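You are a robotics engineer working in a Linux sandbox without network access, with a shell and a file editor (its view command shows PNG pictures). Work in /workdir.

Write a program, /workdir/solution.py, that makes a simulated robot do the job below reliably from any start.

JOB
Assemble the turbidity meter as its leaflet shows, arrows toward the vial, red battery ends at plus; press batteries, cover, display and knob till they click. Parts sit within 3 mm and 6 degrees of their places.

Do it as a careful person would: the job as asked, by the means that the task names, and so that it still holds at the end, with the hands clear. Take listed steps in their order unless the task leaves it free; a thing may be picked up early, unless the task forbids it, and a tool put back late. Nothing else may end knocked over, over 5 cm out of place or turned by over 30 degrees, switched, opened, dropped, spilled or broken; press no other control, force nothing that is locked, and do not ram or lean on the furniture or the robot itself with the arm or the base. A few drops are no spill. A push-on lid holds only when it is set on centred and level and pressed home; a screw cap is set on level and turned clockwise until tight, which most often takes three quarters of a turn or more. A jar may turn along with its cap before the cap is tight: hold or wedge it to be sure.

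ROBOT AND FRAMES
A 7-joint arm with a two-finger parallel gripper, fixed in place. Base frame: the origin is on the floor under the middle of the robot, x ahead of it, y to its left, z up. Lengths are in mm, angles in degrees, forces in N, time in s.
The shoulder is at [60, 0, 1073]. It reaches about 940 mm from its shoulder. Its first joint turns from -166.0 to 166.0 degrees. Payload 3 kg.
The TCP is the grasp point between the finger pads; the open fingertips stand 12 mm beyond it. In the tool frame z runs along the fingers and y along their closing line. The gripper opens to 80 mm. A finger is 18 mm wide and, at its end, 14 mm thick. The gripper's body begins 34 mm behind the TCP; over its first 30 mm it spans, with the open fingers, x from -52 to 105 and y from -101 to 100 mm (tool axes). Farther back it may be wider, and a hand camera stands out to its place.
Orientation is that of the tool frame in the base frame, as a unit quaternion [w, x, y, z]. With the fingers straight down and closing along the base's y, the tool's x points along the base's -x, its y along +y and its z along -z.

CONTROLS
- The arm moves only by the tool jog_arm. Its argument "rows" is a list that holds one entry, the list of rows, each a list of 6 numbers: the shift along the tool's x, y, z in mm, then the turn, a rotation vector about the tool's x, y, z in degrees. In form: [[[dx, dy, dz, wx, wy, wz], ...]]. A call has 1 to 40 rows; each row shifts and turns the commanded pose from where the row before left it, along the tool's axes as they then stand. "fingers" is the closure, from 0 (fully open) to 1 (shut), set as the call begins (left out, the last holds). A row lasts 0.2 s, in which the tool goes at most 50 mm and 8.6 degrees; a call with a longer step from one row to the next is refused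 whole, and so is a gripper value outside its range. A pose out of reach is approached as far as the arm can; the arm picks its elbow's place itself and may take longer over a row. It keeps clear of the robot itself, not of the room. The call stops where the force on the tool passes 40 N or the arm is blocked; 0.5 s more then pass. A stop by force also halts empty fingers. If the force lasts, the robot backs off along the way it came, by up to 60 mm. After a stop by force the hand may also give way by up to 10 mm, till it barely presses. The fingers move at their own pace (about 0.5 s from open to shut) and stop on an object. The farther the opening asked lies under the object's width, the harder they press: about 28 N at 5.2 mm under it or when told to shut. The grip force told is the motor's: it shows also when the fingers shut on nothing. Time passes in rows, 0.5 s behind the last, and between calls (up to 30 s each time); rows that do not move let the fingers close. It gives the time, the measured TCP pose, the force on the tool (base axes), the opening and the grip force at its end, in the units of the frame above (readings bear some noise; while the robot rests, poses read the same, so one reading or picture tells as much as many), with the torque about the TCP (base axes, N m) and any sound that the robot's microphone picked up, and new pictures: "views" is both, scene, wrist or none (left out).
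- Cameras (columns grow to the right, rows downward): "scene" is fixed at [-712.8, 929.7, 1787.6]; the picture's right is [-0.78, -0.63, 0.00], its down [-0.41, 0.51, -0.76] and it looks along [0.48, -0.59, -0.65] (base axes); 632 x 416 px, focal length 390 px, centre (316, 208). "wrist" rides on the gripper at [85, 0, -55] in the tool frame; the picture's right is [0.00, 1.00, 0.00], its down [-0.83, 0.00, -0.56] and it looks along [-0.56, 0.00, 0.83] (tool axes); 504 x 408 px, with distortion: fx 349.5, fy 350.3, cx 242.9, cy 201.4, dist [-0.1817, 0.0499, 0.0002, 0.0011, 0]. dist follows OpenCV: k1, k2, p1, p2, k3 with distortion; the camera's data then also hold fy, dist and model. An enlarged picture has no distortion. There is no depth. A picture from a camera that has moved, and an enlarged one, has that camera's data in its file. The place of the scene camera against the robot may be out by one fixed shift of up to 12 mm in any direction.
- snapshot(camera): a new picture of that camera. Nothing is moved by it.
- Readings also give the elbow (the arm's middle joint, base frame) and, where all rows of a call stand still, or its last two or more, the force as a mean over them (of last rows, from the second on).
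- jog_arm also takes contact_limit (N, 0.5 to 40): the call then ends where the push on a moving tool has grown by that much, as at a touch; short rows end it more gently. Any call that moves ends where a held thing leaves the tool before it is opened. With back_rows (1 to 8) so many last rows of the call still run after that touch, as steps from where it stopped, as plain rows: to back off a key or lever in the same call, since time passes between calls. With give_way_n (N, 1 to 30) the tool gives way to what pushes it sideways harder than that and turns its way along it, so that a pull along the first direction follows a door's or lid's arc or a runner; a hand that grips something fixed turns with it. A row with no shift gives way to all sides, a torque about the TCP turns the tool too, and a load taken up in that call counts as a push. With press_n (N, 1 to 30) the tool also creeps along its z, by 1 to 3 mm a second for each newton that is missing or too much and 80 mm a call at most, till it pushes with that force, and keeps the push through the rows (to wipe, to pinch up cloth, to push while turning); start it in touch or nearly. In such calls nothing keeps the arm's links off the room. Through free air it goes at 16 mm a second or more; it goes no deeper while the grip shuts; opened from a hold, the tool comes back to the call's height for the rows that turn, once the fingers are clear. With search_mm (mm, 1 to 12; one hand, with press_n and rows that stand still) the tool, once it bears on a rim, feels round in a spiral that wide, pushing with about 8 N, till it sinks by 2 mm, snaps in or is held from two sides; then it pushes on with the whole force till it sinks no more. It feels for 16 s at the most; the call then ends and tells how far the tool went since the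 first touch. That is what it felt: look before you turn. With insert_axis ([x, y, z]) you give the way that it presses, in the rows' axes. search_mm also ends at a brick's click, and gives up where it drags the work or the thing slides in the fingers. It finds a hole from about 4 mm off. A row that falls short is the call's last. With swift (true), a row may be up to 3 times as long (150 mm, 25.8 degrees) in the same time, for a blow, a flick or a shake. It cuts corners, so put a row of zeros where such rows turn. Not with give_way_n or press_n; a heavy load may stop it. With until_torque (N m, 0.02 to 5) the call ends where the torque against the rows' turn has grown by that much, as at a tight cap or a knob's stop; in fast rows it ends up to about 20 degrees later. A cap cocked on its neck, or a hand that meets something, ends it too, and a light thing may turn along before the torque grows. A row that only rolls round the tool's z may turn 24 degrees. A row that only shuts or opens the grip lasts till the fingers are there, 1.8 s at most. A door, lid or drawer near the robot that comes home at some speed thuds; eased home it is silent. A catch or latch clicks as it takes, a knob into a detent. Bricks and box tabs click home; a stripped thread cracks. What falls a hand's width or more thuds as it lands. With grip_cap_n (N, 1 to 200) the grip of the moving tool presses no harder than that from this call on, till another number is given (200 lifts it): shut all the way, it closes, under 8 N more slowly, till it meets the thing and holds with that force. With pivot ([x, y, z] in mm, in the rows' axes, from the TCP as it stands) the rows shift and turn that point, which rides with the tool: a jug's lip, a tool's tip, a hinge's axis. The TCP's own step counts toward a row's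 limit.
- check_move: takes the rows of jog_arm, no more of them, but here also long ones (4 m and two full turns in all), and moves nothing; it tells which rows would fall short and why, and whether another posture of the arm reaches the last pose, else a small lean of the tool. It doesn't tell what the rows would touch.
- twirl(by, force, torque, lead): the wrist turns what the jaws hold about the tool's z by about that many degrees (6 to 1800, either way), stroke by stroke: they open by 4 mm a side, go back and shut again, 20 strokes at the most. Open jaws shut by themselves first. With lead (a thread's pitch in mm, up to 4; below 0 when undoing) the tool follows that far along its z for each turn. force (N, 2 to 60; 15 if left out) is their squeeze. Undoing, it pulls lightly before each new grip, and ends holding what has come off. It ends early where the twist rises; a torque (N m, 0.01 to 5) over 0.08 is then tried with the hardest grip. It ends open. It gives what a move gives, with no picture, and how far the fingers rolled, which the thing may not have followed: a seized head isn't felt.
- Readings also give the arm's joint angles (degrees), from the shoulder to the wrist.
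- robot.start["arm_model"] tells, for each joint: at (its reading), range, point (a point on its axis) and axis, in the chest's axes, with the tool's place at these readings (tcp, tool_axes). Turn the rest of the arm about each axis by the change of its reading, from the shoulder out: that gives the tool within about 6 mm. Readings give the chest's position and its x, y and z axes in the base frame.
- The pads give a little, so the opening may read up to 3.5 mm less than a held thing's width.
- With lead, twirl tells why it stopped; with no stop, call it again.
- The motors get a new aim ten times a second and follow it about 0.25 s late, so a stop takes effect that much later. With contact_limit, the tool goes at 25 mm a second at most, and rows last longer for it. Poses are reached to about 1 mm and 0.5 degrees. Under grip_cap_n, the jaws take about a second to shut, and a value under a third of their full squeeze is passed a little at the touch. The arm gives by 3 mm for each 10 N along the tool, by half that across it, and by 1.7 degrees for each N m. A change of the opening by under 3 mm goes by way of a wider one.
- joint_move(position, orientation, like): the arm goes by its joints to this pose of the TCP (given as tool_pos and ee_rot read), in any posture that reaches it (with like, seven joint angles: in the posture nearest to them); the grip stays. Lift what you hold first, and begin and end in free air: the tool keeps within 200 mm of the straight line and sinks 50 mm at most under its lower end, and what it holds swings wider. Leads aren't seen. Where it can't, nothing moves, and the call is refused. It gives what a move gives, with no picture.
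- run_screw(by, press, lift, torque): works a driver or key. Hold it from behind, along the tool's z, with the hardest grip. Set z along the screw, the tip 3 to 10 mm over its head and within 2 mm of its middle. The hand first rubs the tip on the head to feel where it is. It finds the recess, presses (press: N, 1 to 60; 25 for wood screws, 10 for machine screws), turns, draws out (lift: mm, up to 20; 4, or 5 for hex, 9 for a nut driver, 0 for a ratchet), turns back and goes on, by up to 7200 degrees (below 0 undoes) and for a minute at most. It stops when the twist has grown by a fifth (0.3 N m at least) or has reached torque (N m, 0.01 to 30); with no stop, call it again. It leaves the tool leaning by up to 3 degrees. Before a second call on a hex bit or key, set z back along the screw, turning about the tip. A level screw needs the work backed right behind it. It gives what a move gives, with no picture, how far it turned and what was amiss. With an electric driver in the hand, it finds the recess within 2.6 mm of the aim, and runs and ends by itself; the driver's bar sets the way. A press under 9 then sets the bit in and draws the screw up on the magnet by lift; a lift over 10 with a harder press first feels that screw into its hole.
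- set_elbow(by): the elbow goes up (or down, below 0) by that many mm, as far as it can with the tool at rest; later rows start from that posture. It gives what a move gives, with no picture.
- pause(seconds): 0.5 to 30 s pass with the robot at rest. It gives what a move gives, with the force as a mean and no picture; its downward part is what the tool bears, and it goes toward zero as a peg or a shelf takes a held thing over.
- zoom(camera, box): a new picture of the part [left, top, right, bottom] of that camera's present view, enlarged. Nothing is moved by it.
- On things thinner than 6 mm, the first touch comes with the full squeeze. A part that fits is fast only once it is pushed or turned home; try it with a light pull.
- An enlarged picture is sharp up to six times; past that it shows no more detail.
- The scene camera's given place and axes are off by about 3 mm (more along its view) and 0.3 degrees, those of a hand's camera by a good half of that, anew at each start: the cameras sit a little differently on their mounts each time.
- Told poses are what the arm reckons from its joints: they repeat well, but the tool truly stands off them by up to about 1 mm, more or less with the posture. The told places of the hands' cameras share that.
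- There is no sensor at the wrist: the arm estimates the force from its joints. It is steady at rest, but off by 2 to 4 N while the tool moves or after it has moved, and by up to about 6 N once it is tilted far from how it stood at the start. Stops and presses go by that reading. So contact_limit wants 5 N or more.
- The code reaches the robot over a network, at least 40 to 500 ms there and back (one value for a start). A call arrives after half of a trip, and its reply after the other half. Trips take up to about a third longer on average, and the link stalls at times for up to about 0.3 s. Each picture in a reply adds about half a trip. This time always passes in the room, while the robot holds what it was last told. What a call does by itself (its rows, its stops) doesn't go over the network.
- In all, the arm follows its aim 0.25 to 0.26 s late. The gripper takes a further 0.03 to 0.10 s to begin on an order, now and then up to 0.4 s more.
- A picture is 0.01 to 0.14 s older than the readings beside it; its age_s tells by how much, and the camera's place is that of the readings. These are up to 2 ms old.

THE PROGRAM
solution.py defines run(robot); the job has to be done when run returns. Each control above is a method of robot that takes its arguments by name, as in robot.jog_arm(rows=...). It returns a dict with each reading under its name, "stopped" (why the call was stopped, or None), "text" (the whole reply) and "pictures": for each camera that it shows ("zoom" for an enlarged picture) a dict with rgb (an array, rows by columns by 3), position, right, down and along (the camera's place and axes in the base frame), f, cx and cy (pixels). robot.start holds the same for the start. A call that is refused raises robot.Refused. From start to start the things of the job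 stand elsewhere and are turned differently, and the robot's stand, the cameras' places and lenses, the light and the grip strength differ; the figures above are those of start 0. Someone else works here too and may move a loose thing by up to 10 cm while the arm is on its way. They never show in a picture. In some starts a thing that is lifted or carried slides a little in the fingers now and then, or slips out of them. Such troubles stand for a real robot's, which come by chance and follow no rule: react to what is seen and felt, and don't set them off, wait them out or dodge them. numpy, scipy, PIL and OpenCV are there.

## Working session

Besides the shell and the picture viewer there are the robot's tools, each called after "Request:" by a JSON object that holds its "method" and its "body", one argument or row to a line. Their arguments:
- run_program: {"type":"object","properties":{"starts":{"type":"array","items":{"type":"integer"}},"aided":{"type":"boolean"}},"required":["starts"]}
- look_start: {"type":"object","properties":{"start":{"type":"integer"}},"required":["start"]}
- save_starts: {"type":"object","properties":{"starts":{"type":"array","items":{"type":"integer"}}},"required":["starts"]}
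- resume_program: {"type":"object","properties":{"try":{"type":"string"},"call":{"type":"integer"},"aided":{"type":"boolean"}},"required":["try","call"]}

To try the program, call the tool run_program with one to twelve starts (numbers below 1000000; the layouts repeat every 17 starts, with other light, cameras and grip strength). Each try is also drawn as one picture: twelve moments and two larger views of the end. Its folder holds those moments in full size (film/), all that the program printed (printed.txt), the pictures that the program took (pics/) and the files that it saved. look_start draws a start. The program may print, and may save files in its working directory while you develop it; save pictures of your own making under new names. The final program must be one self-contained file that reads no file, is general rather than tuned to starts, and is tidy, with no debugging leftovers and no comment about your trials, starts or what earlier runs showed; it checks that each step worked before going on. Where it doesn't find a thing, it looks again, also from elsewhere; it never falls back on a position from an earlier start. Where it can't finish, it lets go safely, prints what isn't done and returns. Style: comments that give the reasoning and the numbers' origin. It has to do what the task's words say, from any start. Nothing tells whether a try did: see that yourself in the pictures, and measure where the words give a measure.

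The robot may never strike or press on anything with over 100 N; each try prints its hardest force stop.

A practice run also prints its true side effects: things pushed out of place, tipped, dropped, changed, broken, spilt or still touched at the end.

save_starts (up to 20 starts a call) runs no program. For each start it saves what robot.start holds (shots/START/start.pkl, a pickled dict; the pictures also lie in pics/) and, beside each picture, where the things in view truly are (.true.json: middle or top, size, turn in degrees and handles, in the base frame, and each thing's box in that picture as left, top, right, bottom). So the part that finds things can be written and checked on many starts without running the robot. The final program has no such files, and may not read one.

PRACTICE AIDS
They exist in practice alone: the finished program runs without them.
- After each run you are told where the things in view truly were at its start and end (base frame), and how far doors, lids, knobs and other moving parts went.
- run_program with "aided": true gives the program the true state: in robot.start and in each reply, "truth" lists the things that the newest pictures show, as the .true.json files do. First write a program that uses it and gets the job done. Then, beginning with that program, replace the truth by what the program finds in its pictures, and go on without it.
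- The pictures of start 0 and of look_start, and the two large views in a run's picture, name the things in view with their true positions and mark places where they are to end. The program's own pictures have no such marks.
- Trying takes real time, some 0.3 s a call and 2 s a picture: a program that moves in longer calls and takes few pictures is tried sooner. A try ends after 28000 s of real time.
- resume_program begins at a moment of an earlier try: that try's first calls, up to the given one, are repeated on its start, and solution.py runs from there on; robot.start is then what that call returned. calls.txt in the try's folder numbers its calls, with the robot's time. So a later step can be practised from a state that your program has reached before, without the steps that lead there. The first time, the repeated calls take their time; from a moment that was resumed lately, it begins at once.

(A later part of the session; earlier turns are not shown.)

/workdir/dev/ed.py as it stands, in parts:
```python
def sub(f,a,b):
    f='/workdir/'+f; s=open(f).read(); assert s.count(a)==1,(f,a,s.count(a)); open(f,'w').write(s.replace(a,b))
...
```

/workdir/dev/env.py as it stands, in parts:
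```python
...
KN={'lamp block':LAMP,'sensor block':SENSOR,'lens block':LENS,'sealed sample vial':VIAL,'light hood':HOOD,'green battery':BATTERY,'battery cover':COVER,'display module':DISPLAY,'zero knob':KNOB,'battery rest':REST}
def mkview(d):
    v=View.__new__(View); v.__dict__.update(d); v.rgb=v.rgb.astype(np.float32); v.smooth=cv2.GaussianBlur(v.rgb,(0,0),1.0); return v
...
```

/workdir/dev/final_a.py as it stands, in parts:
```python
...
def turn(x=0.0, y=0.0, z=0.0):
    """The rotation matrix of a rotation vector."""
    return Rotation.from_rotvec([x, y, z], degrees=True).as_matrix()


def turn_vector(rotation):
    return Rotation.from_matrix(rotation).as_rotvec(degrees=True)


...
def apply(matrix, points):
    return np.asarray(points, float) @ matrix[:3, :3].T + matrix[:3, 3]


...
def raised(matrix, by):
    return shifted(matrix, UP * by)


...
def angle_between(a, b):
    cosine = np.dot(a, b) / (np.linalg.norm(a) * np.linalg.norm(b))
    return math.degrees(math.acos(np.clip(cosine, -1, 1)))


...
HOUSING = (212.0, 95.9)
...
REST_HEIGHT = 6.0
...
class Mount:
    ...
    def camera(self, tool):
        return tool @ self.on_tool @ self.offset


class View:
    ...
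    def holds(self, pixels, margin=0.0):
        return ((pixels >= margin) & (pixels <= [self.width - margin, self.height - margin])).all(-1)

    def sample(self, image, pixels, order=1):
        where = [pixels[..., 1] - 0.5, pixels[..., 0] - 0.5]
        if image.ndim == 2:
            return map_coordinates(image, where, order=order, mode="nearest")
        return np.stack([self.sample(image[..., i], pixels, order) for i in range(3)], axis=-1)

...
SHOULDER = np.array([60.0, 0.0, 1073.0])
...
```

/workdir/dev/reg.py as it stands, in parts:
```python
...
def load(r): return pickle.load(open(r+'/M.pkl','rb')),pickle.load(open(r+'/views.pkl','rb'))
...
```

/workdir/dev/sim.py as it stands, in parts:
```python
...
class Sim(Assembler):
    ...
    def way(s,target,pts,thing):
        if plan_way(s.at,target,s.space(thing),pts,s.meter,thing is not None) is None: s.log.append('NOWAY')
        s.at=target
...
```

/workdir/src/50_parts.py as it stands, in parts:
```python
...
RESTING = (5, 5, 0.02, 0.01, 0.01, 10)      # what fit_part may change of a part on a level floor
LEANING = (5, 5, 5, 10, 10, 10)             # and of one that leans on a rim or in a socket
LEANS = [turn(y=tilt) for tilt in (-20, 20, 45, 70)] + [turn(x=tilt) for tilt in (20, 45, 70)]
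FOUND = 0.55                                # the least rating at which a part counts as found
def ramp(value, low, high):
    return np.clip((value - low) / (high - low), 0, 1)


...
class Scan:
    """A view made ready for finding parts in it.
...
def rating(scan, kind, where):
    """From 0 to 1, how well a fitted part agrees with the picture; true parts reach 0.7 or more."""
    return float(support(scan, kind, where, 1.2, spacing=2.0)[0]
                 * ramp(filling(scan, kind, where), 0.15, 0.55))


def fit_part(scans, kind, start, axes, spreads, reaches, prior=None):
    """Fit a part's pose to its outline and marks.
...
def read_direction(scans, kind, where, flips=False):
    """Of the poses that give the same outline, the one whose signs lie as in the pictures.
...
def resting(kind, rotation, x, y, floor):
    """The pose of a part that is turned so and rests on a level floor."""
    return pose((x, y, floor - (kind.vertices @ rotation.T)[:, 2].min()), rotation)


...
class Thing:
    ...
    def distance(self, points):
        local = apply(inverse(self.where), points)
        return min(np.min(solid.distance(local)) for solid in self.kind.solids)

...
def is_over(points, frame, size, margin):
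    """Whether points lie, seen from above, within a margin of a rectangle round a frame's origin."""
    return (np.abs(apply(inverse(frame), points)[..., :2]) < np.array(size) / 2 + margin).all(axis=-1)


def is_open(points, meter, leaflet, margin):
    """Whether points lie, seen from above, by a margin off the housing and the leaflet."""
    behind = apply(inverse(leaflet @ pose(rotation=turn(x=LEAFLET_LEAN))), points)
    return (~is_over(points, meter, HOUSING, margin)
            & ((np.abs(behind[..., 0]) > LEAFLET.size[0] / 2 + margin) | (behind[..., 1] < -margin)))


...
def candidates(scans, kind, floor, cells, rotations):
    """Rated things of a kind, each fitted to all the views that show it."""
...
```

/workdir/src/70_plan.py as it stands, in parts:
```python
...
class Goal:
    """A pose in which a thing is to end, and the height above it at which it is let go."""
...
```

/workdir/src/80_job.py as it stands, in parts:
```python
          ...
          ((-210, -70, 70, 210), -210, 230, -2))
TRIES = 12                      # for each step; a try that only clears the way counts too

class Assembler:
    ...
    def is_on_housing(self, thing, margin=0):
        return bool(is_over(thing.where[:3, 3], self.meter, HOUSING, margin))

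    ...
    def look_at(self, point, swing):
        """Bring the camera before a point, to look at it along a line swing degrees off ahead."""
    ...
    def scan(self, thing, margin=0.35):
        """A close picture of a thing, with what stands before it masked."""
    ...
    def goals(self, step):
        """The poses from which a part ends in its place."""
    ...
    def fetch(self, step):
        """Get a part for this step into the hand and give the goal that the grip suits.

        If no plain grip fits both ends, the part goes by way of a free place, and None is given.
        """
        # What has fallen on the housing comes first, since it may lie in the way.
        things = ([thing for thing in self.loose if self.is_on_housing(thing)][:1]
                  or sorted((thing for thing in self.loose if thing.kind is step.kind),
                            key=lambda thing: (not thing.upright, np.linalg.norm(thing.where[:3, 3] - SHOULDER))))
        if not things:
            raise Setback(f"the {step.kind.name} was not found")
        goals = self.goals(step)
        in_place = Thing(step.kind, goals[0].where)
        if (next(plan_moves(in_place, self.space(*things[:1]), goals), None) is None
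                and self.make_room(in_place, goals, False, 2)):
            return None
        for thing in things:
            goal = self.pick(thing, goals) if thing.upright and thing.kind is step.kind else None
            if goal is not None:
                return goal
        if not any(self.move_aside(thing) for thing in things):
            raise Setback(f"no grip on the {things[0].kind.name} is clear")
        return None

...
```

```bash
cd /workdir; grep -v "would fall short" runs/029_start200/log.txt | tail -45 | cut -c1-170; grep -c "would fall" runs/029_start200/log.txt
```

```text
===== hood
 plan none hood [290, 100, -4]
 ASIDE hood
 plan hood [290, 100, -4] w 35 o 47 cost 13.6+0.8 yaw 160->150 lean 49->49 drop 0 [   0. -130.   -4.] up 1.0
   33 r3 {'fingers': 0.41} 555.1 [677.9, -318.6, 1032.0] [0.6, 0.6, -2.3] 47.0 [-14, 33, -16, 77, 6, 76, -30] 
   34 r34  562.4 [868.5, -328.9, 841.2] [-0.9, 2.2, 0.5] 47.0 [-42, 73, 29, 61, -41, 4, -159] 
 hover hood #11 [-0.14 -0.35 -0.  ] err [ 0.53  0.65 -0.4 ] yaw 0 tilt 0
   36 r4 {'contact_limit': 8.0} 564.6 [868.6, -329.3, 809.4] [-0.5, 2.6, 0.5] 47.0 [-42, 79, 30, 57, -41, 3, -162] 
 last #12 0.65 err [ 0.53  0.65 -0.4 ] yaw 0 tilt 0
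   38 r6 {'contact_limit': 8.0} 566.7 [868.9, -328.8, 780.5] [-0.9, 1.5, -0.1] 47.0 [-40, 84, 30, 52, -41, 3, -163] 
   39 r3 {'fingers': 1.0} 568.0 [869.1, -329.3, 782.9] [-0.6, 2.6, 2.5] 34.6 [-40, 83, 30, 52, -41, 3, -163] 
 seen [-0.54 -0.6  -0.46] -3.2
 held #13 [0. 0. 0.] [0. 0. 0.] err [-0.26 -0.76 -1.29] yaw 0 tilt 4
   41 r24  574.3 [638.6, -40.4, 846.3] [0.3, 1.1, 0.1] 34.0 [-64, 41, 58, 131, -138, 41, -43] 
   42 r6 {'contact_limit': 8.0} 576.8 [639.1, -39.7, 808.0] [0.3, 2.1, 0.3] 34.0 [-61, 47, 54, 129, -143, 44, -41] 
 seen [-1.01 -0.37 -0.17] -3.5
 held #14 [0. 0. 0.] [0. 0. 0.] err [-1.04 -0.95 -0.18] yaw 0 tilt 6
   44 r8 {'contact_limit': 8.0} 579.4 [638.5, -39.1, 784.3] [0.3, 2.2, 0.4] 34.0 [-59, 50, 52, 128, -146, 45, -40] stopped in row 8: TOUCH
   45 r3 {'fingers': 0.49} 580.7 [638.5, -39.2, 784.3] [0.2, 1.8, -0.5] 41.0 [-59, 50, 52, 128, -146, 45, -40] 
   46 r7  582.7 [638.2, -39.1, 833.5] [1.3, 2.2, -0.6] 41.0 [-62, 43, 56, 130, -139, 42, -42] 
 done not yet
===== hood
   47 set_elbow [638.4, -39.2, 833.8] [-33, 28, 28, 127, -141, 28, -22] None
 plan hood [0, -130, -4] w 35 o 47 cost 0.0+0.0 yaw -30->-30 lean 0->0 drop 0  
   49 r3 {'fingers': 0.41} 585.5 [638.5, -39.4, 833.9] [0.5, 1.5, -0.5] 47.0 [-33, 28, 28, 127, -141, 28, -22] 
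   50 r37  593.5 [638.7, -39.5, 837.9] [0.1, 0.6, 0.5] 47.0 [-30, 29, 26, 120, -21, 35, 40] 
 hover hood #15 [-0.24  0.93 -0.  ] err [-0.5   1.13 -0.39] yaw 0 tilt 0
   52 r4 {'contact_limit': 8.0} 595.9 [638.3, -38.6, 800.0] [0.5, 0.6, -0.3] 47.0 [-28, 33, 23, 119, -24, 31, 42] 
 last #16 1.00 err [-0.5   1.13 -0.39] yaw 0 tilt 0
   54 r5 {'contact_limit': 8.0} 597.7 [638.2, -37.4, 776.5] [0.1, 1.0, -1.2] 47.0 [-26, 36, 21, 118, -26, 29, 43] 
   55 r3 {'fingers': 1.0} 599.1 [638.1, -38.1, 776.2] [-0.3, 0.6, -2.2] 33.5 [-26, 36, 21, 118, -26, 29, 43] 
 seen [-0.44 -0.22  0.25] -0.7
 held #17 [0. 0. 0.] [0. 0. 0.] err [ 0.3   0.8  -0.39] yaw 0 tilt 0
   57 r12  602.2 [755.1, -1.6, 853.5] [0.2, 1.3, -1.2] 33.5 [-20, 43, 24, 91, -21, 50, 42] 
   58 r3 {'contact_limit': 8.0} 603.4 [754.8, -1.5, 853.5] [-0.6, 1.7, -1.2] 33.5 [-20, 43, 24, 91, -21, 50, 42] 
 seen [-0.43 -0.2   0.24] -0.6
 held #18 [0. 0. 0.] [0. 0. 0.] err [-0.06  0.39 -1.1 ] yaw 0 tilt 0
 meter [ 0.04 -0.   -0.  ]
   61 r3 {'contact_limit': 8.0} 605.0 [754.5, -1.6, 844.7] [0.1, 0.7, -0.4] 33.5 [-20, 44, 23, 91, -22, 49, 42] 
   62 r16 {'contact_limit': 8.0} 608.7 [755.0, -2.1, 801.9] [-1.0, -0.5, 3.7] 33.5 [-19, 49, 23, 90, -24, 45, 44] 
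   63 r3 {'fingers': 0.49} 610.3 [754.9, -2.0, 801.9] [-0.2, -0.5, -0.6] 40.5 [-19, 49, 23, 90, -25, 45, 44] 
   64 r7  612.2 [754.4, -1.5, 849.9] [0.9, 0.1, -0.7] 40.5 [-20, 43, 24, 91, -22, 49, 43] 
 seated #20 [ 0.52  0.02 -0.69]
 done err [-0.31  1.34 -0.39] yaw 0 tilt 0
   66 r6  614.3 [754.8, -1.8, 914.5] [1.1, -0.6, -1.1] 40.5 [-21, 38, 25, 91, -19, 55, 41] 
0
```

View /workdir/runs/029_start200/film.png

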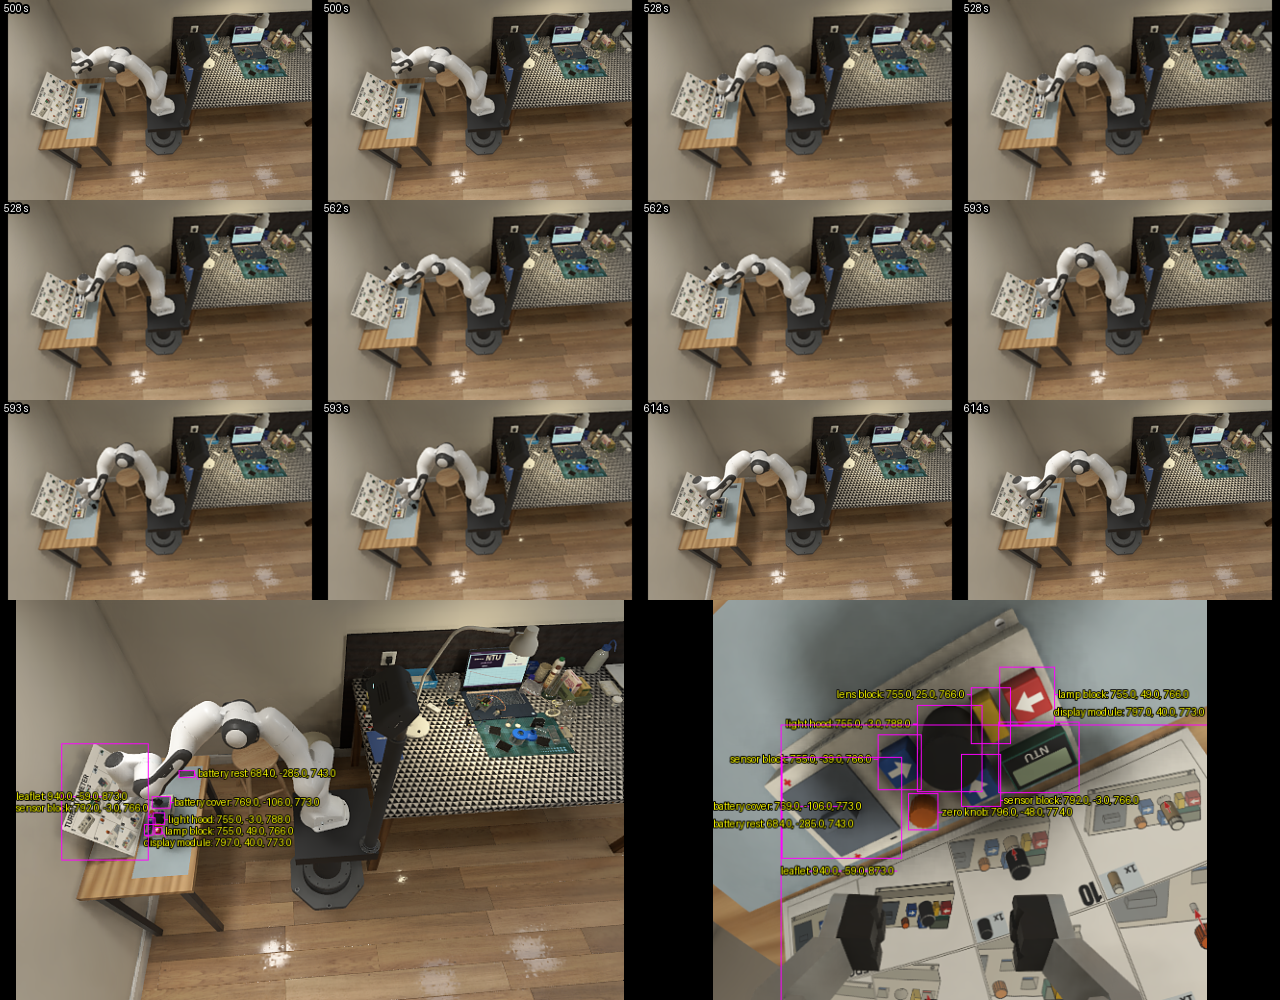

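```bash
cd /workdir; cat src/30_view.py src/40_meter.py; awk 'length>110{print FILENAME":"FNR": "length}' src/*.py; grep -n -i -E "trial|start [0-9]|earlier run|debug|TODO|XXX|truth" src/*.py
```

```text
# ---------------------------------------------------------------------------------------------
# Pictures
# ---------------------------------------------------------------------------------------------

CAMERA_PLACE = np.array([85.0, 0.0, -55.0])     # in the tool frame, from the robot's description


def told_pose(picture):
    axes = np.column_stack([picture[name] for name in ("right", "down", "along")])
    return pose(picture["position"], Rotation.from_matrix(axes).as_matrix())


class Mount:
    """How the hand camera truly stands, given the place that a picture tells.

    The told place has two errors. One stays the same in the base frame; as the camera rides on
    the hand, it shows when told places are compared with tool poses at several turns of the hand.
    The other is the camera's offset on its mount, which only pictures can show.
    """

    def __init__(self, tools, tolds):
        drawn = pose(CAMERA_PLACE, tools[0][:3, :3].T @ tolds[0][:3, :3])
        terms = np.vstack([np.c_[tool[:3, :3], np.eye(3)] for tool in tools])
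        gaps = np.vstack([np.c_[told[:3, 3] - (tool @ drawn)[:3, 3],
                                turn_vector(told[:3, :3] @ (tool @ drawn)[:3, :3].T)]
                          for tool, told in zip(tools, tolds)])
        # What the poses leave open stays as the robot's description has it.
        terms, gaps = np.vstack([terms, 0.5 * np.eye(6)[:3]]), np.vstack([gaps, np.zeros((3, 2))])
        errors = np.linalg.lstsq(terms, gaps, rcond=None)[0]
        self.on_tool = pose(CAMERA_PLACE + errors[:3, 0], turn(*errors[:3, 1]) @ drawn[:3, :3])
        self.shift, self.tilt = errors[3:].T
        self.offset = np.eye(4)

    def tool(self, told):
        steady = pose(told[:3, 3] - self.shift, turn(*-self.tilt) @ told[:3, :3])
        return steady @ inverse(self.on_tool)

    def camera(self, tool):
        return tool @ self.on_tool @ self.offset


class View:
    """A picture of the hand camera with its projection."""

    def __init__(self, picture, mount, opening):
        self.rgb = np.asarray(picture["rgb"], np.float32)
        self.height, self.width = self.rgb.shape[:2]
        self.smooth = cv2.GaussianBlur(self.rgb, (0, 0), 1.0)
        self.focal = np.array([picture["f"], picture.get("fy", picture["f"])], float)
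        self.centre = np.array([picture["cx"], picture["cy"]], float)
        self.distortion = np.array(picture.get("dist", np.zeros(5)), float)
        self.told, self.opening = told_pose(picture), opening
        self.place(mount)

    def place(self, mount):
        self.tool = mount.tool(self.told)
        self.camera = mount.camera(self.tool)

    def project(self, points, camera=None):
        """Pixel coordinates, in which pixel i covers i to i + 1."""
        local = apply(inverse(self.camera if camera is None else camera), points)
        # The lens polynomial folds back far outside the picture, so the slope is limited.
        x, y = np.moveaxis(np.clip(local[..., :2] / np.maximum(local[..., 2:], 1), -1.5, 1.5), -1, 0)
        k1, k2, p1, p2, k3 = self.distortion
        r2 = x * x + y * y
        radial = 1 + r2 * (k1 + r2 * (k2 + r2 * k3))
        bent = np.stack([x * radial + 2 * p1 * x * y + p2 * (r2 + 2 * x * x),
                         y * radial + p1 * (r2 + 2 * y * y) + 2 * p2 * x * y], axis=-1)
        return bent * self.focal + self.centre

    def on_plane(self, pixels, z):
        """Where the rays of these pixels meet the level plane at height z."""
        flat = ((np.asarray(pixels, float) - self.centre) / self.focal).reshape(-1, 1, 2)
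        flat = cv2.undistortPoints(flat, np.eye(3), self.distortion).reshape(-1, 2)
        rays = np.c_[flat, np.ones(len(flat))] @ self.camera[:3, :3].T
        eye = self.camera[:3, 3]
        return eye + rays * ((z - eye[2]) / np.minimum(rays[:, 2:], -1e-3))

    def scale(self, point):
        """Pixels per mm at a point."""
        return self.focal[0] / max(apply(inverse(self.camera), point)[2], 1)

    def holds(self, pixels, margin=0.0):
        return ((pixels >= margin) & (pixels <= [self.width - margin, self.height - margin])).all(-1)

    def sample(self, image, pixels, order=1):
        where = [pixels[..., 1] - 0.5, pixels[..., 0] - 0.5]
        if image.ndim == 2:
            return map_coordinates(image, where, order=order, mode="nearest")
        return np.stack([self.sample(image[..., i], pixels, order) for i in range(3)], axis=-1)

    def paint(self, image, points, value, convex=True):
        """Fill the outline of some points in an image of this view's size."""
        pixels = np.round((self.project(points) - 0.5) * 16).astype(np.int32)
        cv2.fillPoly(image, [cv2.convexHull(pixels) if convex else pixels], value, shift=4)

    def mask(self, point_sets, grow=0):
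        image = np.zeros((self.height, self.width), np.uint8)
        for points in point_sets:
            self.paint(image, points, 1)
        grow = int(round(grow))
        return cv2.dilate(image, np.ones((2 * grow + 1,) * 2, np.uint8)) if grow else image

    def finger_mask(self, grow=3):
        return self.mask([apply(self.tool, piece) for piece in finger_pieces(self.opening)], grow)


def finger_pieces(opening):
    """Convex pieces that cover both fingers, in the tool frame.

    The tip is 18 mm wide, 14 mm thick and 19 mm long; above it the finger slants outward till
    its back stands 27 mm off the pad's face where it meets the body.
    """
    levels = ((12, 9, 0, 14.5), (-8, 9, 0, 15)), ((-8, 9.5, 6, 16), (-36, 11, 14, 28))
    return [np.array([[sx * half, side * (opening / 2 + y), z] for z, half, *ys in piece
                      for y in ys for sx in (-1, 1)]) for piece in levels for side in (-1, 1)]


def picture_normals(view, points, tangents):
    """Pixels of outline points, and unit normals to the right of the outline's direction."""
    pixels = view.project(points)
    way = view.project(points + 0.05 * tangents / np.linalg.norm(tangents, axis=1)[:, None]) - pixels
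    return pixels, np.c_[way[:, 1], -way[:, 0]] / (np.linalg.norm(way, axis=1)[:, None] + 1e-9)


def peak_offsets(strength, steps):
    """Where each row of strength peaks (between samples), its height, and whether it is inside."""
    rows, best = np.arange(len(strength)), strength.argmax(axis=1)
    inside = (best > 0) & (best < len(steps) - 1)
    best = np.clip(best, 1, len(steps) - 2)
    left, top, right = (strength[rows, best + i] for i in (-1, 0, 1))
    between = 0.5 * (left - right) / np.minimum(left - 2 * top + right, -1e-9)
    return steps[best] + np.clip(between, -1, 1) * (steps[1] - steps[0]), top, inside


# ---------------------------------------------------------------------------------------------
# Finding the meter
# ---------------------------------------------------------------------------------------------

SHOULDER = np.array([60.0, 0.0, 1073.0])


def spot_meter(view):
    """Match the pattern of dark openings in the light top against the picture, seen from above.

    Gives the correlation and the pose, good to about 3 mm and 2 degrees.
    """
    cell, z = 2.5, TABLE_HEIGHT + HOUSING_HEIGHT
    size = np.array(HOUSING) - 4
    pattern = np.ones((int(size[1] / cell), int(size[0] / cell)), np.float32)
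    half = (np.array(pattern.shape[::-1]) - 1) / 2
    for outline in (*OPENINGS.values(), rectangle(*HEADER.centre[:2], *2 * HEADER.half[:2])):
        cv2.fillPoly(pattern, [np.round((outline / cell + half) * 16).astype(np.int32)], 0, shift=4)
    pattern = cv2.GaussianBlur(pattern, (0, 0), 1.0)
    grey = np.sqrt(view.smooth.mean(axis=2))
    middle = view.on_plane([view.centre], z)[0]
    steps = np.arange(-200, 200) * cell
    grid = np.stack([*np.meshgrid(steps, steps), np.zeros((400, 400))], axis=-1)
    pixels = (view.project(grid + middle) - 0.5).astype(np.float32)
    above = cv2.remap(grey, pixels[..., 0], pixels[..., 1], cv2.INTER_LINEAR)
    # A little fixed noise keeps the correlation defined where the picture ends.
    above += np.random.default_rng(0).normal(0, 0.1, above.shape).astype(np.float32)
    best = (-1.0, None)
    for yaw in range(0, 360, 3):
        spin = cv2.getRotationMatrix2D((200, 200), yaw, 1)
        match = cv2.matchTemplate(cv2.warpAffine(above, spin, (400, 400), borderMode=cv2.BORDER_REFLECT),
                                  pattern, cv2.TM_CCOEFF_NORMED)
        _, score, _, corner = cv2.minMaxLoc(match)
        if score > best[0]:
            offset = (np.array(corner) + half - 200) * cell
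            best = (score, pose(middle + turn(z=yaw) @ [*offset, 0], turn(z=yaw)))
    return best


def meter_edges(names):
    """Points on the rims of these openings and of the housing, and directions that have the
    light top on their right when seen from above."""
    points, tangents = [], []
    outlines = [(OPENINGS[name], 2.0) for name in names] + [(rectangle(0, 0, *HOUSING)[::-1], 5.0)]
    for outline, spacing in outlines:
        on, side = along_outline(outline, spacing)
        away = np.linalg.norm(on[:, None] - outline[None], axis=2).min(axis=1)
        keep = (away > 1.5) | (len(outline) > 4)        # corners are blurred
        points.append(at_height(on, 0)[keep])
        tangents.append(at_height((np.roll(outline, -1, axis=0) - outline)[side], 0)[keep])
    return np.vstack(points), np.vstack(tangents)


def find_rims(view, points, tangents, reach, hidden):
    """Seek the step from dark to light within reach (mm) of each point.

    Gives the numbers of the points for which there is one, its pixel and its normal.
    """
    pixels, normals = picture_normals(view, points, tangents)
    normals = -normals                          # rows grow downward, which mirrors the picture
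    span = max(reach * view.scale(points.mean(axis=0)), 2.5)
    steps = np.arange(-span, span + 0.01, 0.5)
    line = pixels[:, None] + steps[None, :, None] * normals[:, None]
    grey = view.sample(view.smooth.mean(axis=2), line, order=3)
    offset, slope, inside = peak_offsets(np.gradient(grey, steps, axis=1), steps)
    # A true rim is a step of at least 2 % of the brightness for each pixel; shadows are softer.
    good = (inside & (slope > 0.02 * grey.max(axis=1)) & view.holds(line, 2).all(axis=1)
            & ~view.sample(hidden, line, order=0).any(axis=1))
    return np.flatnonzero(good), (pixels + offset[:, None] * normals)[good], normals[good]


def fit_meter(views, start, spreads, reaches, names=tuple(OPENINGS), covers=()):
    """Fit the meter's pose, and the camera's offset on its mount, to the rims in the views.

    spreads holds how far each may be off: the meter's x, y, z and yaw, the camera's place and
    its turn. covers are the vertices of things that may hide rims. Gives the pose, the further
    offset of the camera, the median miss in mm and the number of rim points that were used.
    """
    points, tangents = meter_edges(names)
    fixed = [apply(start, solid.vertices) for solid in (HEADER, SHAFT)]
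    hidden = [view.finger_mask(6) | view.mask([*fixed, *covers], 1.5 * view.scale(start[:3, 3]))
              for view in views]
    spreads = np.array([*spreads[:4], *[spreads[4]] * 3, *[spreads[5]] * 3])

    def unpack(x):
        x = x * spreads
        return pose(start[:3, 3] + x[:3], turn(z=x[3]) @ start[:3, :3]), pose(x[4:7], turn(*x[7:]))

    def misses(x, found):
        meter, mount = unpack(x)
        return np.concatenate([
            ((view.project(apply(meter, points[used]), camera @ mount) - pixels) * normals).sum(1)
            / view.scale(start[:3, 3]) for view, camera, (used, pixels, normals)
            in zip(views, cameras, found)])

    cameras, x = [view.camera for view in views], np.zeros(10)
    for reach in reaches:
        meter, mount = unpack(x)
        found = []
        for view, camera, mask in zip(views, cameras, hidden):
            view.camera = camera @ mount
            found.append(find_rims(view, apply(meter, points), tangents @ meter[:3, :3].T, reach, mask))
            view.camera = camera
        if sum(len(used) for used, _, _ in found) < 12:
            return start, np.eye(4), np.inf, 0
        # Neighbouring points share their errors, so each counts as good to 0.5 mm only.
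        soft = max(reach / 8, 0.1)
        x = least_squares(lambda x: np.r_[softened(misses(x, found), soft) / 0.5, x], x).x
    left = np.abs(misses(x, found))
    return *unpack(x), float(np.median(left)), len(left)


def softened(misses, scale):
    """Residuals whose squares grow only as a logarithm beyond scale, so that strays count little."""
    return np.sign(misses) * scale * np.sqrt(np.log1p((misses / scale) ** 2))

src/50_parts.py:118: 111
src/50_parts.py:289: 111
src/50_parts.py:305: 114
src/50_parts.py:351: 117
src/50_parts.py:463: 114
src/50_parts.py:470: 113
src/50_parts.py:480: 115
src/50_parts.py:495: 113
src/70_plan.py:57: 112
src/70_plan.py:164: 112
src/80_job.py:126: 118
src/80_job.py:145: 113
src/80_job.py:345: 113
src/80_job.py:393: 114
```

```bash
cd /workdir; awk 'length>110{print FILENAME":"FNR": "$0}' src/*.py; cat src/*.py > /tmp/f.py; python - <<'E'
import ast,re
s=open('/tmp/f.py').read(); t=ast.parse(s)
names=[n.name for n in ast.walk(t) if isinstance(n,(ast.FunctionDef,ast.ClassDef))]+[x.id for n in t.body if isinstance(n,ast.Assign) for tt in n.targets for x in ast.walk(tt) if isinstance(x,ast.Name)]
print([n for n in set(names) if len(re.findall(r'\b%s\b'%n,s))<2])
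for f in ast.walk(t):
    if isinstance(f,ast.FunctionDef):
        st={n.id for n in ast.walk(f) if isinstance(n,ast.Name) and isinstance(n.ctx,ast.Store)}|{a.arg for a in f.args.args}
        ld={n.id for n in ast.walk(f) if isinstance(n,ast.Name) and isinstance(n.ctx,ast.Load)}
        u=st-ld-{'_','self'}
        if u: print(f.name,u)
E
```

```text
src/50_parts.py:118:                 value *= np.maximum(ramp(self.shade[b] - self.shade[a], -0.15, 0.05), ramp(yellower, 0.2, 0.5))
src/50_parts.py:289:     facing = math.cos(math.radians(angle_between(where[:3, :3] @ sign.normal, view.camera[:3, 3] - points[0])))
src/50_parts.py:305:         where = fit_part([scan], shown, raised(seat, height), np.eye(3), (0.6, 0.6, 0.6, 0.01, 0.01, 2), (3, 1.5))
src/50_parts.py:351:         near = cv2.dilate((view.sample(plain, probes, 0) * view.holds(probes)).reshape(17, 17), spread).ravel() > 0.5
src/50_parts.py:463:     table, housing = cells[is_open(cells, meter, leaflet, -20), :2], cells[is_over(cells, meter, HOUSING, 20), :2]
src/50_parts.py:470:             rated += [(score, thing) for score, thing in candidates(scans, kind, meter[2, 3], housing, rotations)
src/50_parts.py:480:             thing.where = fit_part(scans, thing.kind, raised(thing.where, REST_HEIGHT), np.eye(3), RESTING, (6, 3))
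src/50_parts.py:495:         return max((fit_part(scans, kind, where, np.eye(3), spreads, reaches) for where in poses), key=agreement)
src/70_plan.py:57:             near = points[((columns > self.starts[i, :, None]) & (columns < self.ends[i, :, None])).all(axis=0)]
src/70_plan.py:164:             for i in np.flatnonzero((np.abs(puts[:, 2, 1]) < 0.22) & (puts[:, 2, 2] < -0.35) & (room < np.inf)):
src/80_job.py:126:         for share, (back, up) in itertools.product((1, 0.7, 0.4, 0), ((135, 140), (90, 170), (200, 170), (270, 170))):
src/80_job.py:145:         scans = [self.scan(thing, 0.6) for swing in (-75, 0, 75, 150) if self.look_at(thing.where[:3, 3], swing)]
src/80_job.py:345:                     goals.append(Goal(costs[i] + 100, resting(kind, level @ turn(x=180), *spots[i], self.floor)))
src/80_job.py:393:                             key=lambda thing: (not thing.upright, np.linalg.norm(thing.where[:3, 3] - SHOULDER))))
[]
```

```bash
cd /workdir/dev; export OMP_NUM_THREADS=1; python - <<'E'
from ed import *
P='src/50_parts.py'
sub(P,'''                value *= np.maximum(ramp(self.shade[b] - self.shade[a], -0.15, 0.05), ramp(yellower, 0.2, 0.5))
''','''                darker = self.shade[b] - self.shade[a]
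                value *= np.maximum(ramp(darker, -0.15, 0.05), ramp(yellower, 0.2, 0.5))
''')
sub(P,'''    facing = math.cos(math.radians(angle_between(where[:3, :3] @ sign.normal, view.camera[:3, 3] - points[0])))
''','''    sight = view.camera[:3, 3] - points[0]
    facing = where[:3, :3] @ sign.normal @ sight / np.linalg.norm(sight)
''')
sub(P,'''        where = fit_part([scan], shown, raised(seat, height), np.eye(3), (0.6, 0.6, 0.6, 0.01, 0.01, 2), (3, 1.5))
''','''        where = fit_part([scan], shown, raised(seat, height), np.eye(3), SEATED, (3, 1.5))
''')
sub(P,'''LEANS = [''','''SEATED = (0.6, 0.6, 0.6, 0.01, 0.01, 2)     # and of one in its socket, which leaves 0.5 mm of play
LEANS = [''')
sub(P,'''        near = cv2.dilate((view.sample(plain, probes, 0) * view.holds(probes)).reshape(17, 17), spread).ravel() > 0.5
''','''        shown = view.sample(plain, probes, 0) * view.holds(probes)
        near = cv2.dilate(shown.reshape(17, 17), spread).ravel() > 0.5
''')
sub(P,'''    table, housing = cells[is_open(cells, meter, leaflet, -20), :2], cells[is_over(cells, meter, HOUSING, 20), :2]
''','''    table = cells[is_open(cells, meter, leaflet, -20), :2]
    housing = cells[is_over(cells, meter, HOUSING, 20), :2]
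''')
sub(P,'''            rated += [(score, thing) for score, thing in candidates(scans, kind, meter[2, 3], housing, rotations)
''','''            rated += [(score, thing)
                      for score, thing in candidates(scans, kind, meter[2, 3], housing, rotations)
''')
sub(P,'''            thing.where = fit_part(scans, thing.kind, raised(thing.where, REST_HEIGHT), np.eye(3), RESTING, (6, 3))
''','''            on_rest = raised(thing.where, REST_HEIGHT)
            thing.where = fit_part(scans, thing.kind, on_rest, np.eye(3), RESTING, (6, 3))
''')
sub(P,'''        return max((fit_part(scans, kind, where, np.eye(3), spreads, reaches) for where in poses), key=agreement)
''','''        fits = [fit_part(scans, kind, where, np.eye(3), spreads, reaches) for where in poses]
        return max(fits, key=agreement)
''')
P='src/70_plan.py'
sub(P,'''            near = points[((columns > self.starts[i, :, None]) & (columns < self.ends[i, :, None])).all(axis=0)]
            solid, back = self.solids[i]
            least = solid.distance(apply(back, near)).min(initial=least)
''','''            near = ((columns > self.starts[i, :, None]) & (columns < self.ends[i, :, None])).all(axis=0)
            solid, back = self.solids[i]
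            least = solid.distance(apply(back, points[near])).min(initial=least)
''')
sub(P,'''            for i in np.flatnonzero((np.abs(puts[:, 2, 1]) < 0.22) & (puts[:, 2, 2] < -0.35) & (room < np.inf)):
''','''            suits = (np.abs(puts[:, 2, 1]) < 0.22) & (puts[:, 2, 2] < -0.35)
            for i in np.flatnonzero(suits & (room < np.inf)):
''')
P='src/80_job.py'
sub(P,'''        for share, (back, up) in itertools.product((1, 0.7, 0.4, 0), ((135, 140), (90, 170), (200, 170), (270, 170))):
''','''        for share, (back, up) in itertools.product((1, 0.7, 0.4, 0), CLOSE_UPS):
''')
sub(P,'''TRIES = 12 ''','''# How far before and above a thing the camera stands for a close look, the best place first.
CLOSE_UPS = ((135, 140), (90, 170), (200, 170), (270, 170))
TRIES = 12 ''')
sub(P,'''        scans = [self.scan(thing, 0.6) for swing in (-75, 0, 75, 150) if self.look_at(thing.where[:3, 3], swing)]
''','''        scans = [self.scan(thing, 0.6) for swing in (-75, 0, 75, 150)
                 if self.look_at(thing.where[:3, 3], swing)]
''')
sub(P,'''                    goals.append(Goal(costs[i] + 100, resting(kind, level @ turn(x=180), *spots[i], self.floor)))
''','''                    upside_down = resting(kind, level @ turn(x=180), *spots[i], self.floor)
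                    goals.append(Goal(costs[i] + 100, upside_down))
''')
sub(P,'''        # What has fallen on the housing comes first, since it may lie in the way.
        things = ([thing for thing in self.loose if self.is_on_housing(thing)][:1]
                  or sorted((thing for thing in self.loose if thing.kind is step.kind),
                            key=lambda thing: (not thing.upright, np.linalg.norm(thing.where[:3, 3] - SHOULDER))))
''','''        things = [thing for thing in self.loose if thing.kind is step.kind]
        things.sort(key=lambda thing: (not thing.upright, np.linalg.norm(thing.where[:3, 3] - SHOULDER)))
        # What has fallen on the housing comes first, since it may lie in the way.
        things = [thing for thing in self.loose if self.is_on_housing(thing)][:1] or things
''')
E
cd ..; awk 'length>110{print FILENAME":"FNR": "$0}' src/*.py; cat src/*.py > solution.py; cp solution.py dev/final_b.py; python -m py_compile solution.py; diff dev/final_a.py solution.py | grep -c '^[<>]'; cd dev; python sim.py | cut -c1-60 | grep -E "FAIL|NOWAY|LOOP"; cat > t2.py <<'E'
from env import *
V=pickle.load(open('../runs/027_start147/views.pkl','rb')); M,white,leaf=pickle.load(open('../runs/027_start147/M.pkl','rb'))
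K={k.name:k for k in KN.values()}
for i,(t,d) in enumerate(V):
    if t.startswith('hover') and 'kind' in d:
        k=K[d['kind']]; sc=Scan(mkview(d),white); w=read_direction([sc],k,fit_part([sc],k,d['start'],np.eye(3),RESTING,(7,4,2,1)))
        print(i,k.name,w[:3,3]-d['where'][:3,3],turn_vector(w[:3,:3]@d['start'][:3,:3].T).round(1),'%.2f'%rating(sc,k,w))
E
python t2.py
```

```text
83
13 battery [0. 0. 0.] [0.  0.  0.4] 0.90
19 battery [0. 0. 0.] [-0.   0.   0.3] 0.92
25 cover [0. 0. 0.] [ 0. -0.  0.] 0.97
36 cover [0. 0. 0.] [-0.  -0.   0.1] 0.98
42 display [0. 0. 0.] [-0.   0.  -0.3] 1.00
46 display [0. 0. 0.] [-0.  0.  0.] 1.00
52 knob [-0.06  0.04 -0.  ] [ 0. -0. -0.] 1.00
58 lens block [0. 0. 0.] [ 0.   0.  -0.9] 1.00
62 lens block [0. 0. 0.] [-0.  -0.   0.2] 1.00
68 lamp block [0. 0. 0.] [-0.   0.  -0.6] 1.00
74 sensor block [0. 0. 0.] [-0.  0. 90.] 1.00
75 sensor block [0. 0. 0.] [-0. -0.  0.] 1.00
81 sensor block [0. 0. 0.] [-0.  -0.   0.2] 1.00
87 vial [-0.02 -0.03  0.  ] [-0.  0.  0.] 0.93
93 hood [-0.01  0.36 -0.  ] [ 0.  0. -0.] 1.00
94 hood [ 0.55 -0.14 -0.  ] [-0. -0. -0.] 1.00
95 hood [ 0.02  0.39 -0.  ] [ 0.  0. -0.] 1.00
101 hood [-0.21  0.45 -0.  ] [ 0.  0. -0.] 1.00
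102 hood [-0.01  0.4  -0.  ] [ 0.  0. -0.] 1.00
103 hood [-0.57 -0.04 -0.  ] [-0.  0.  0.] 1.00
118 hood [ 0.51 -0.17 -0.  ] [-0. -0.  0.] 1.00
119 hood [-0.25  0.38 -0.  ] [ 0.  0. -0.] 1.00
120 hood [-0.44  0.41 -0.  ] [ 0.  0. -0.] 1.00
137 hood [-0.  0. -0.] [0.  0.  0.2] 0.97
153 hood [ 0.  0. -0.] [-0. -0. -0.] 1.00
157 hood [ 0.  0. -0.] [-0.   0.  -0.3] 1.00
161 hood [-0.47  0.14 -0.  ] [-0.  0.  0.] 1.00
```

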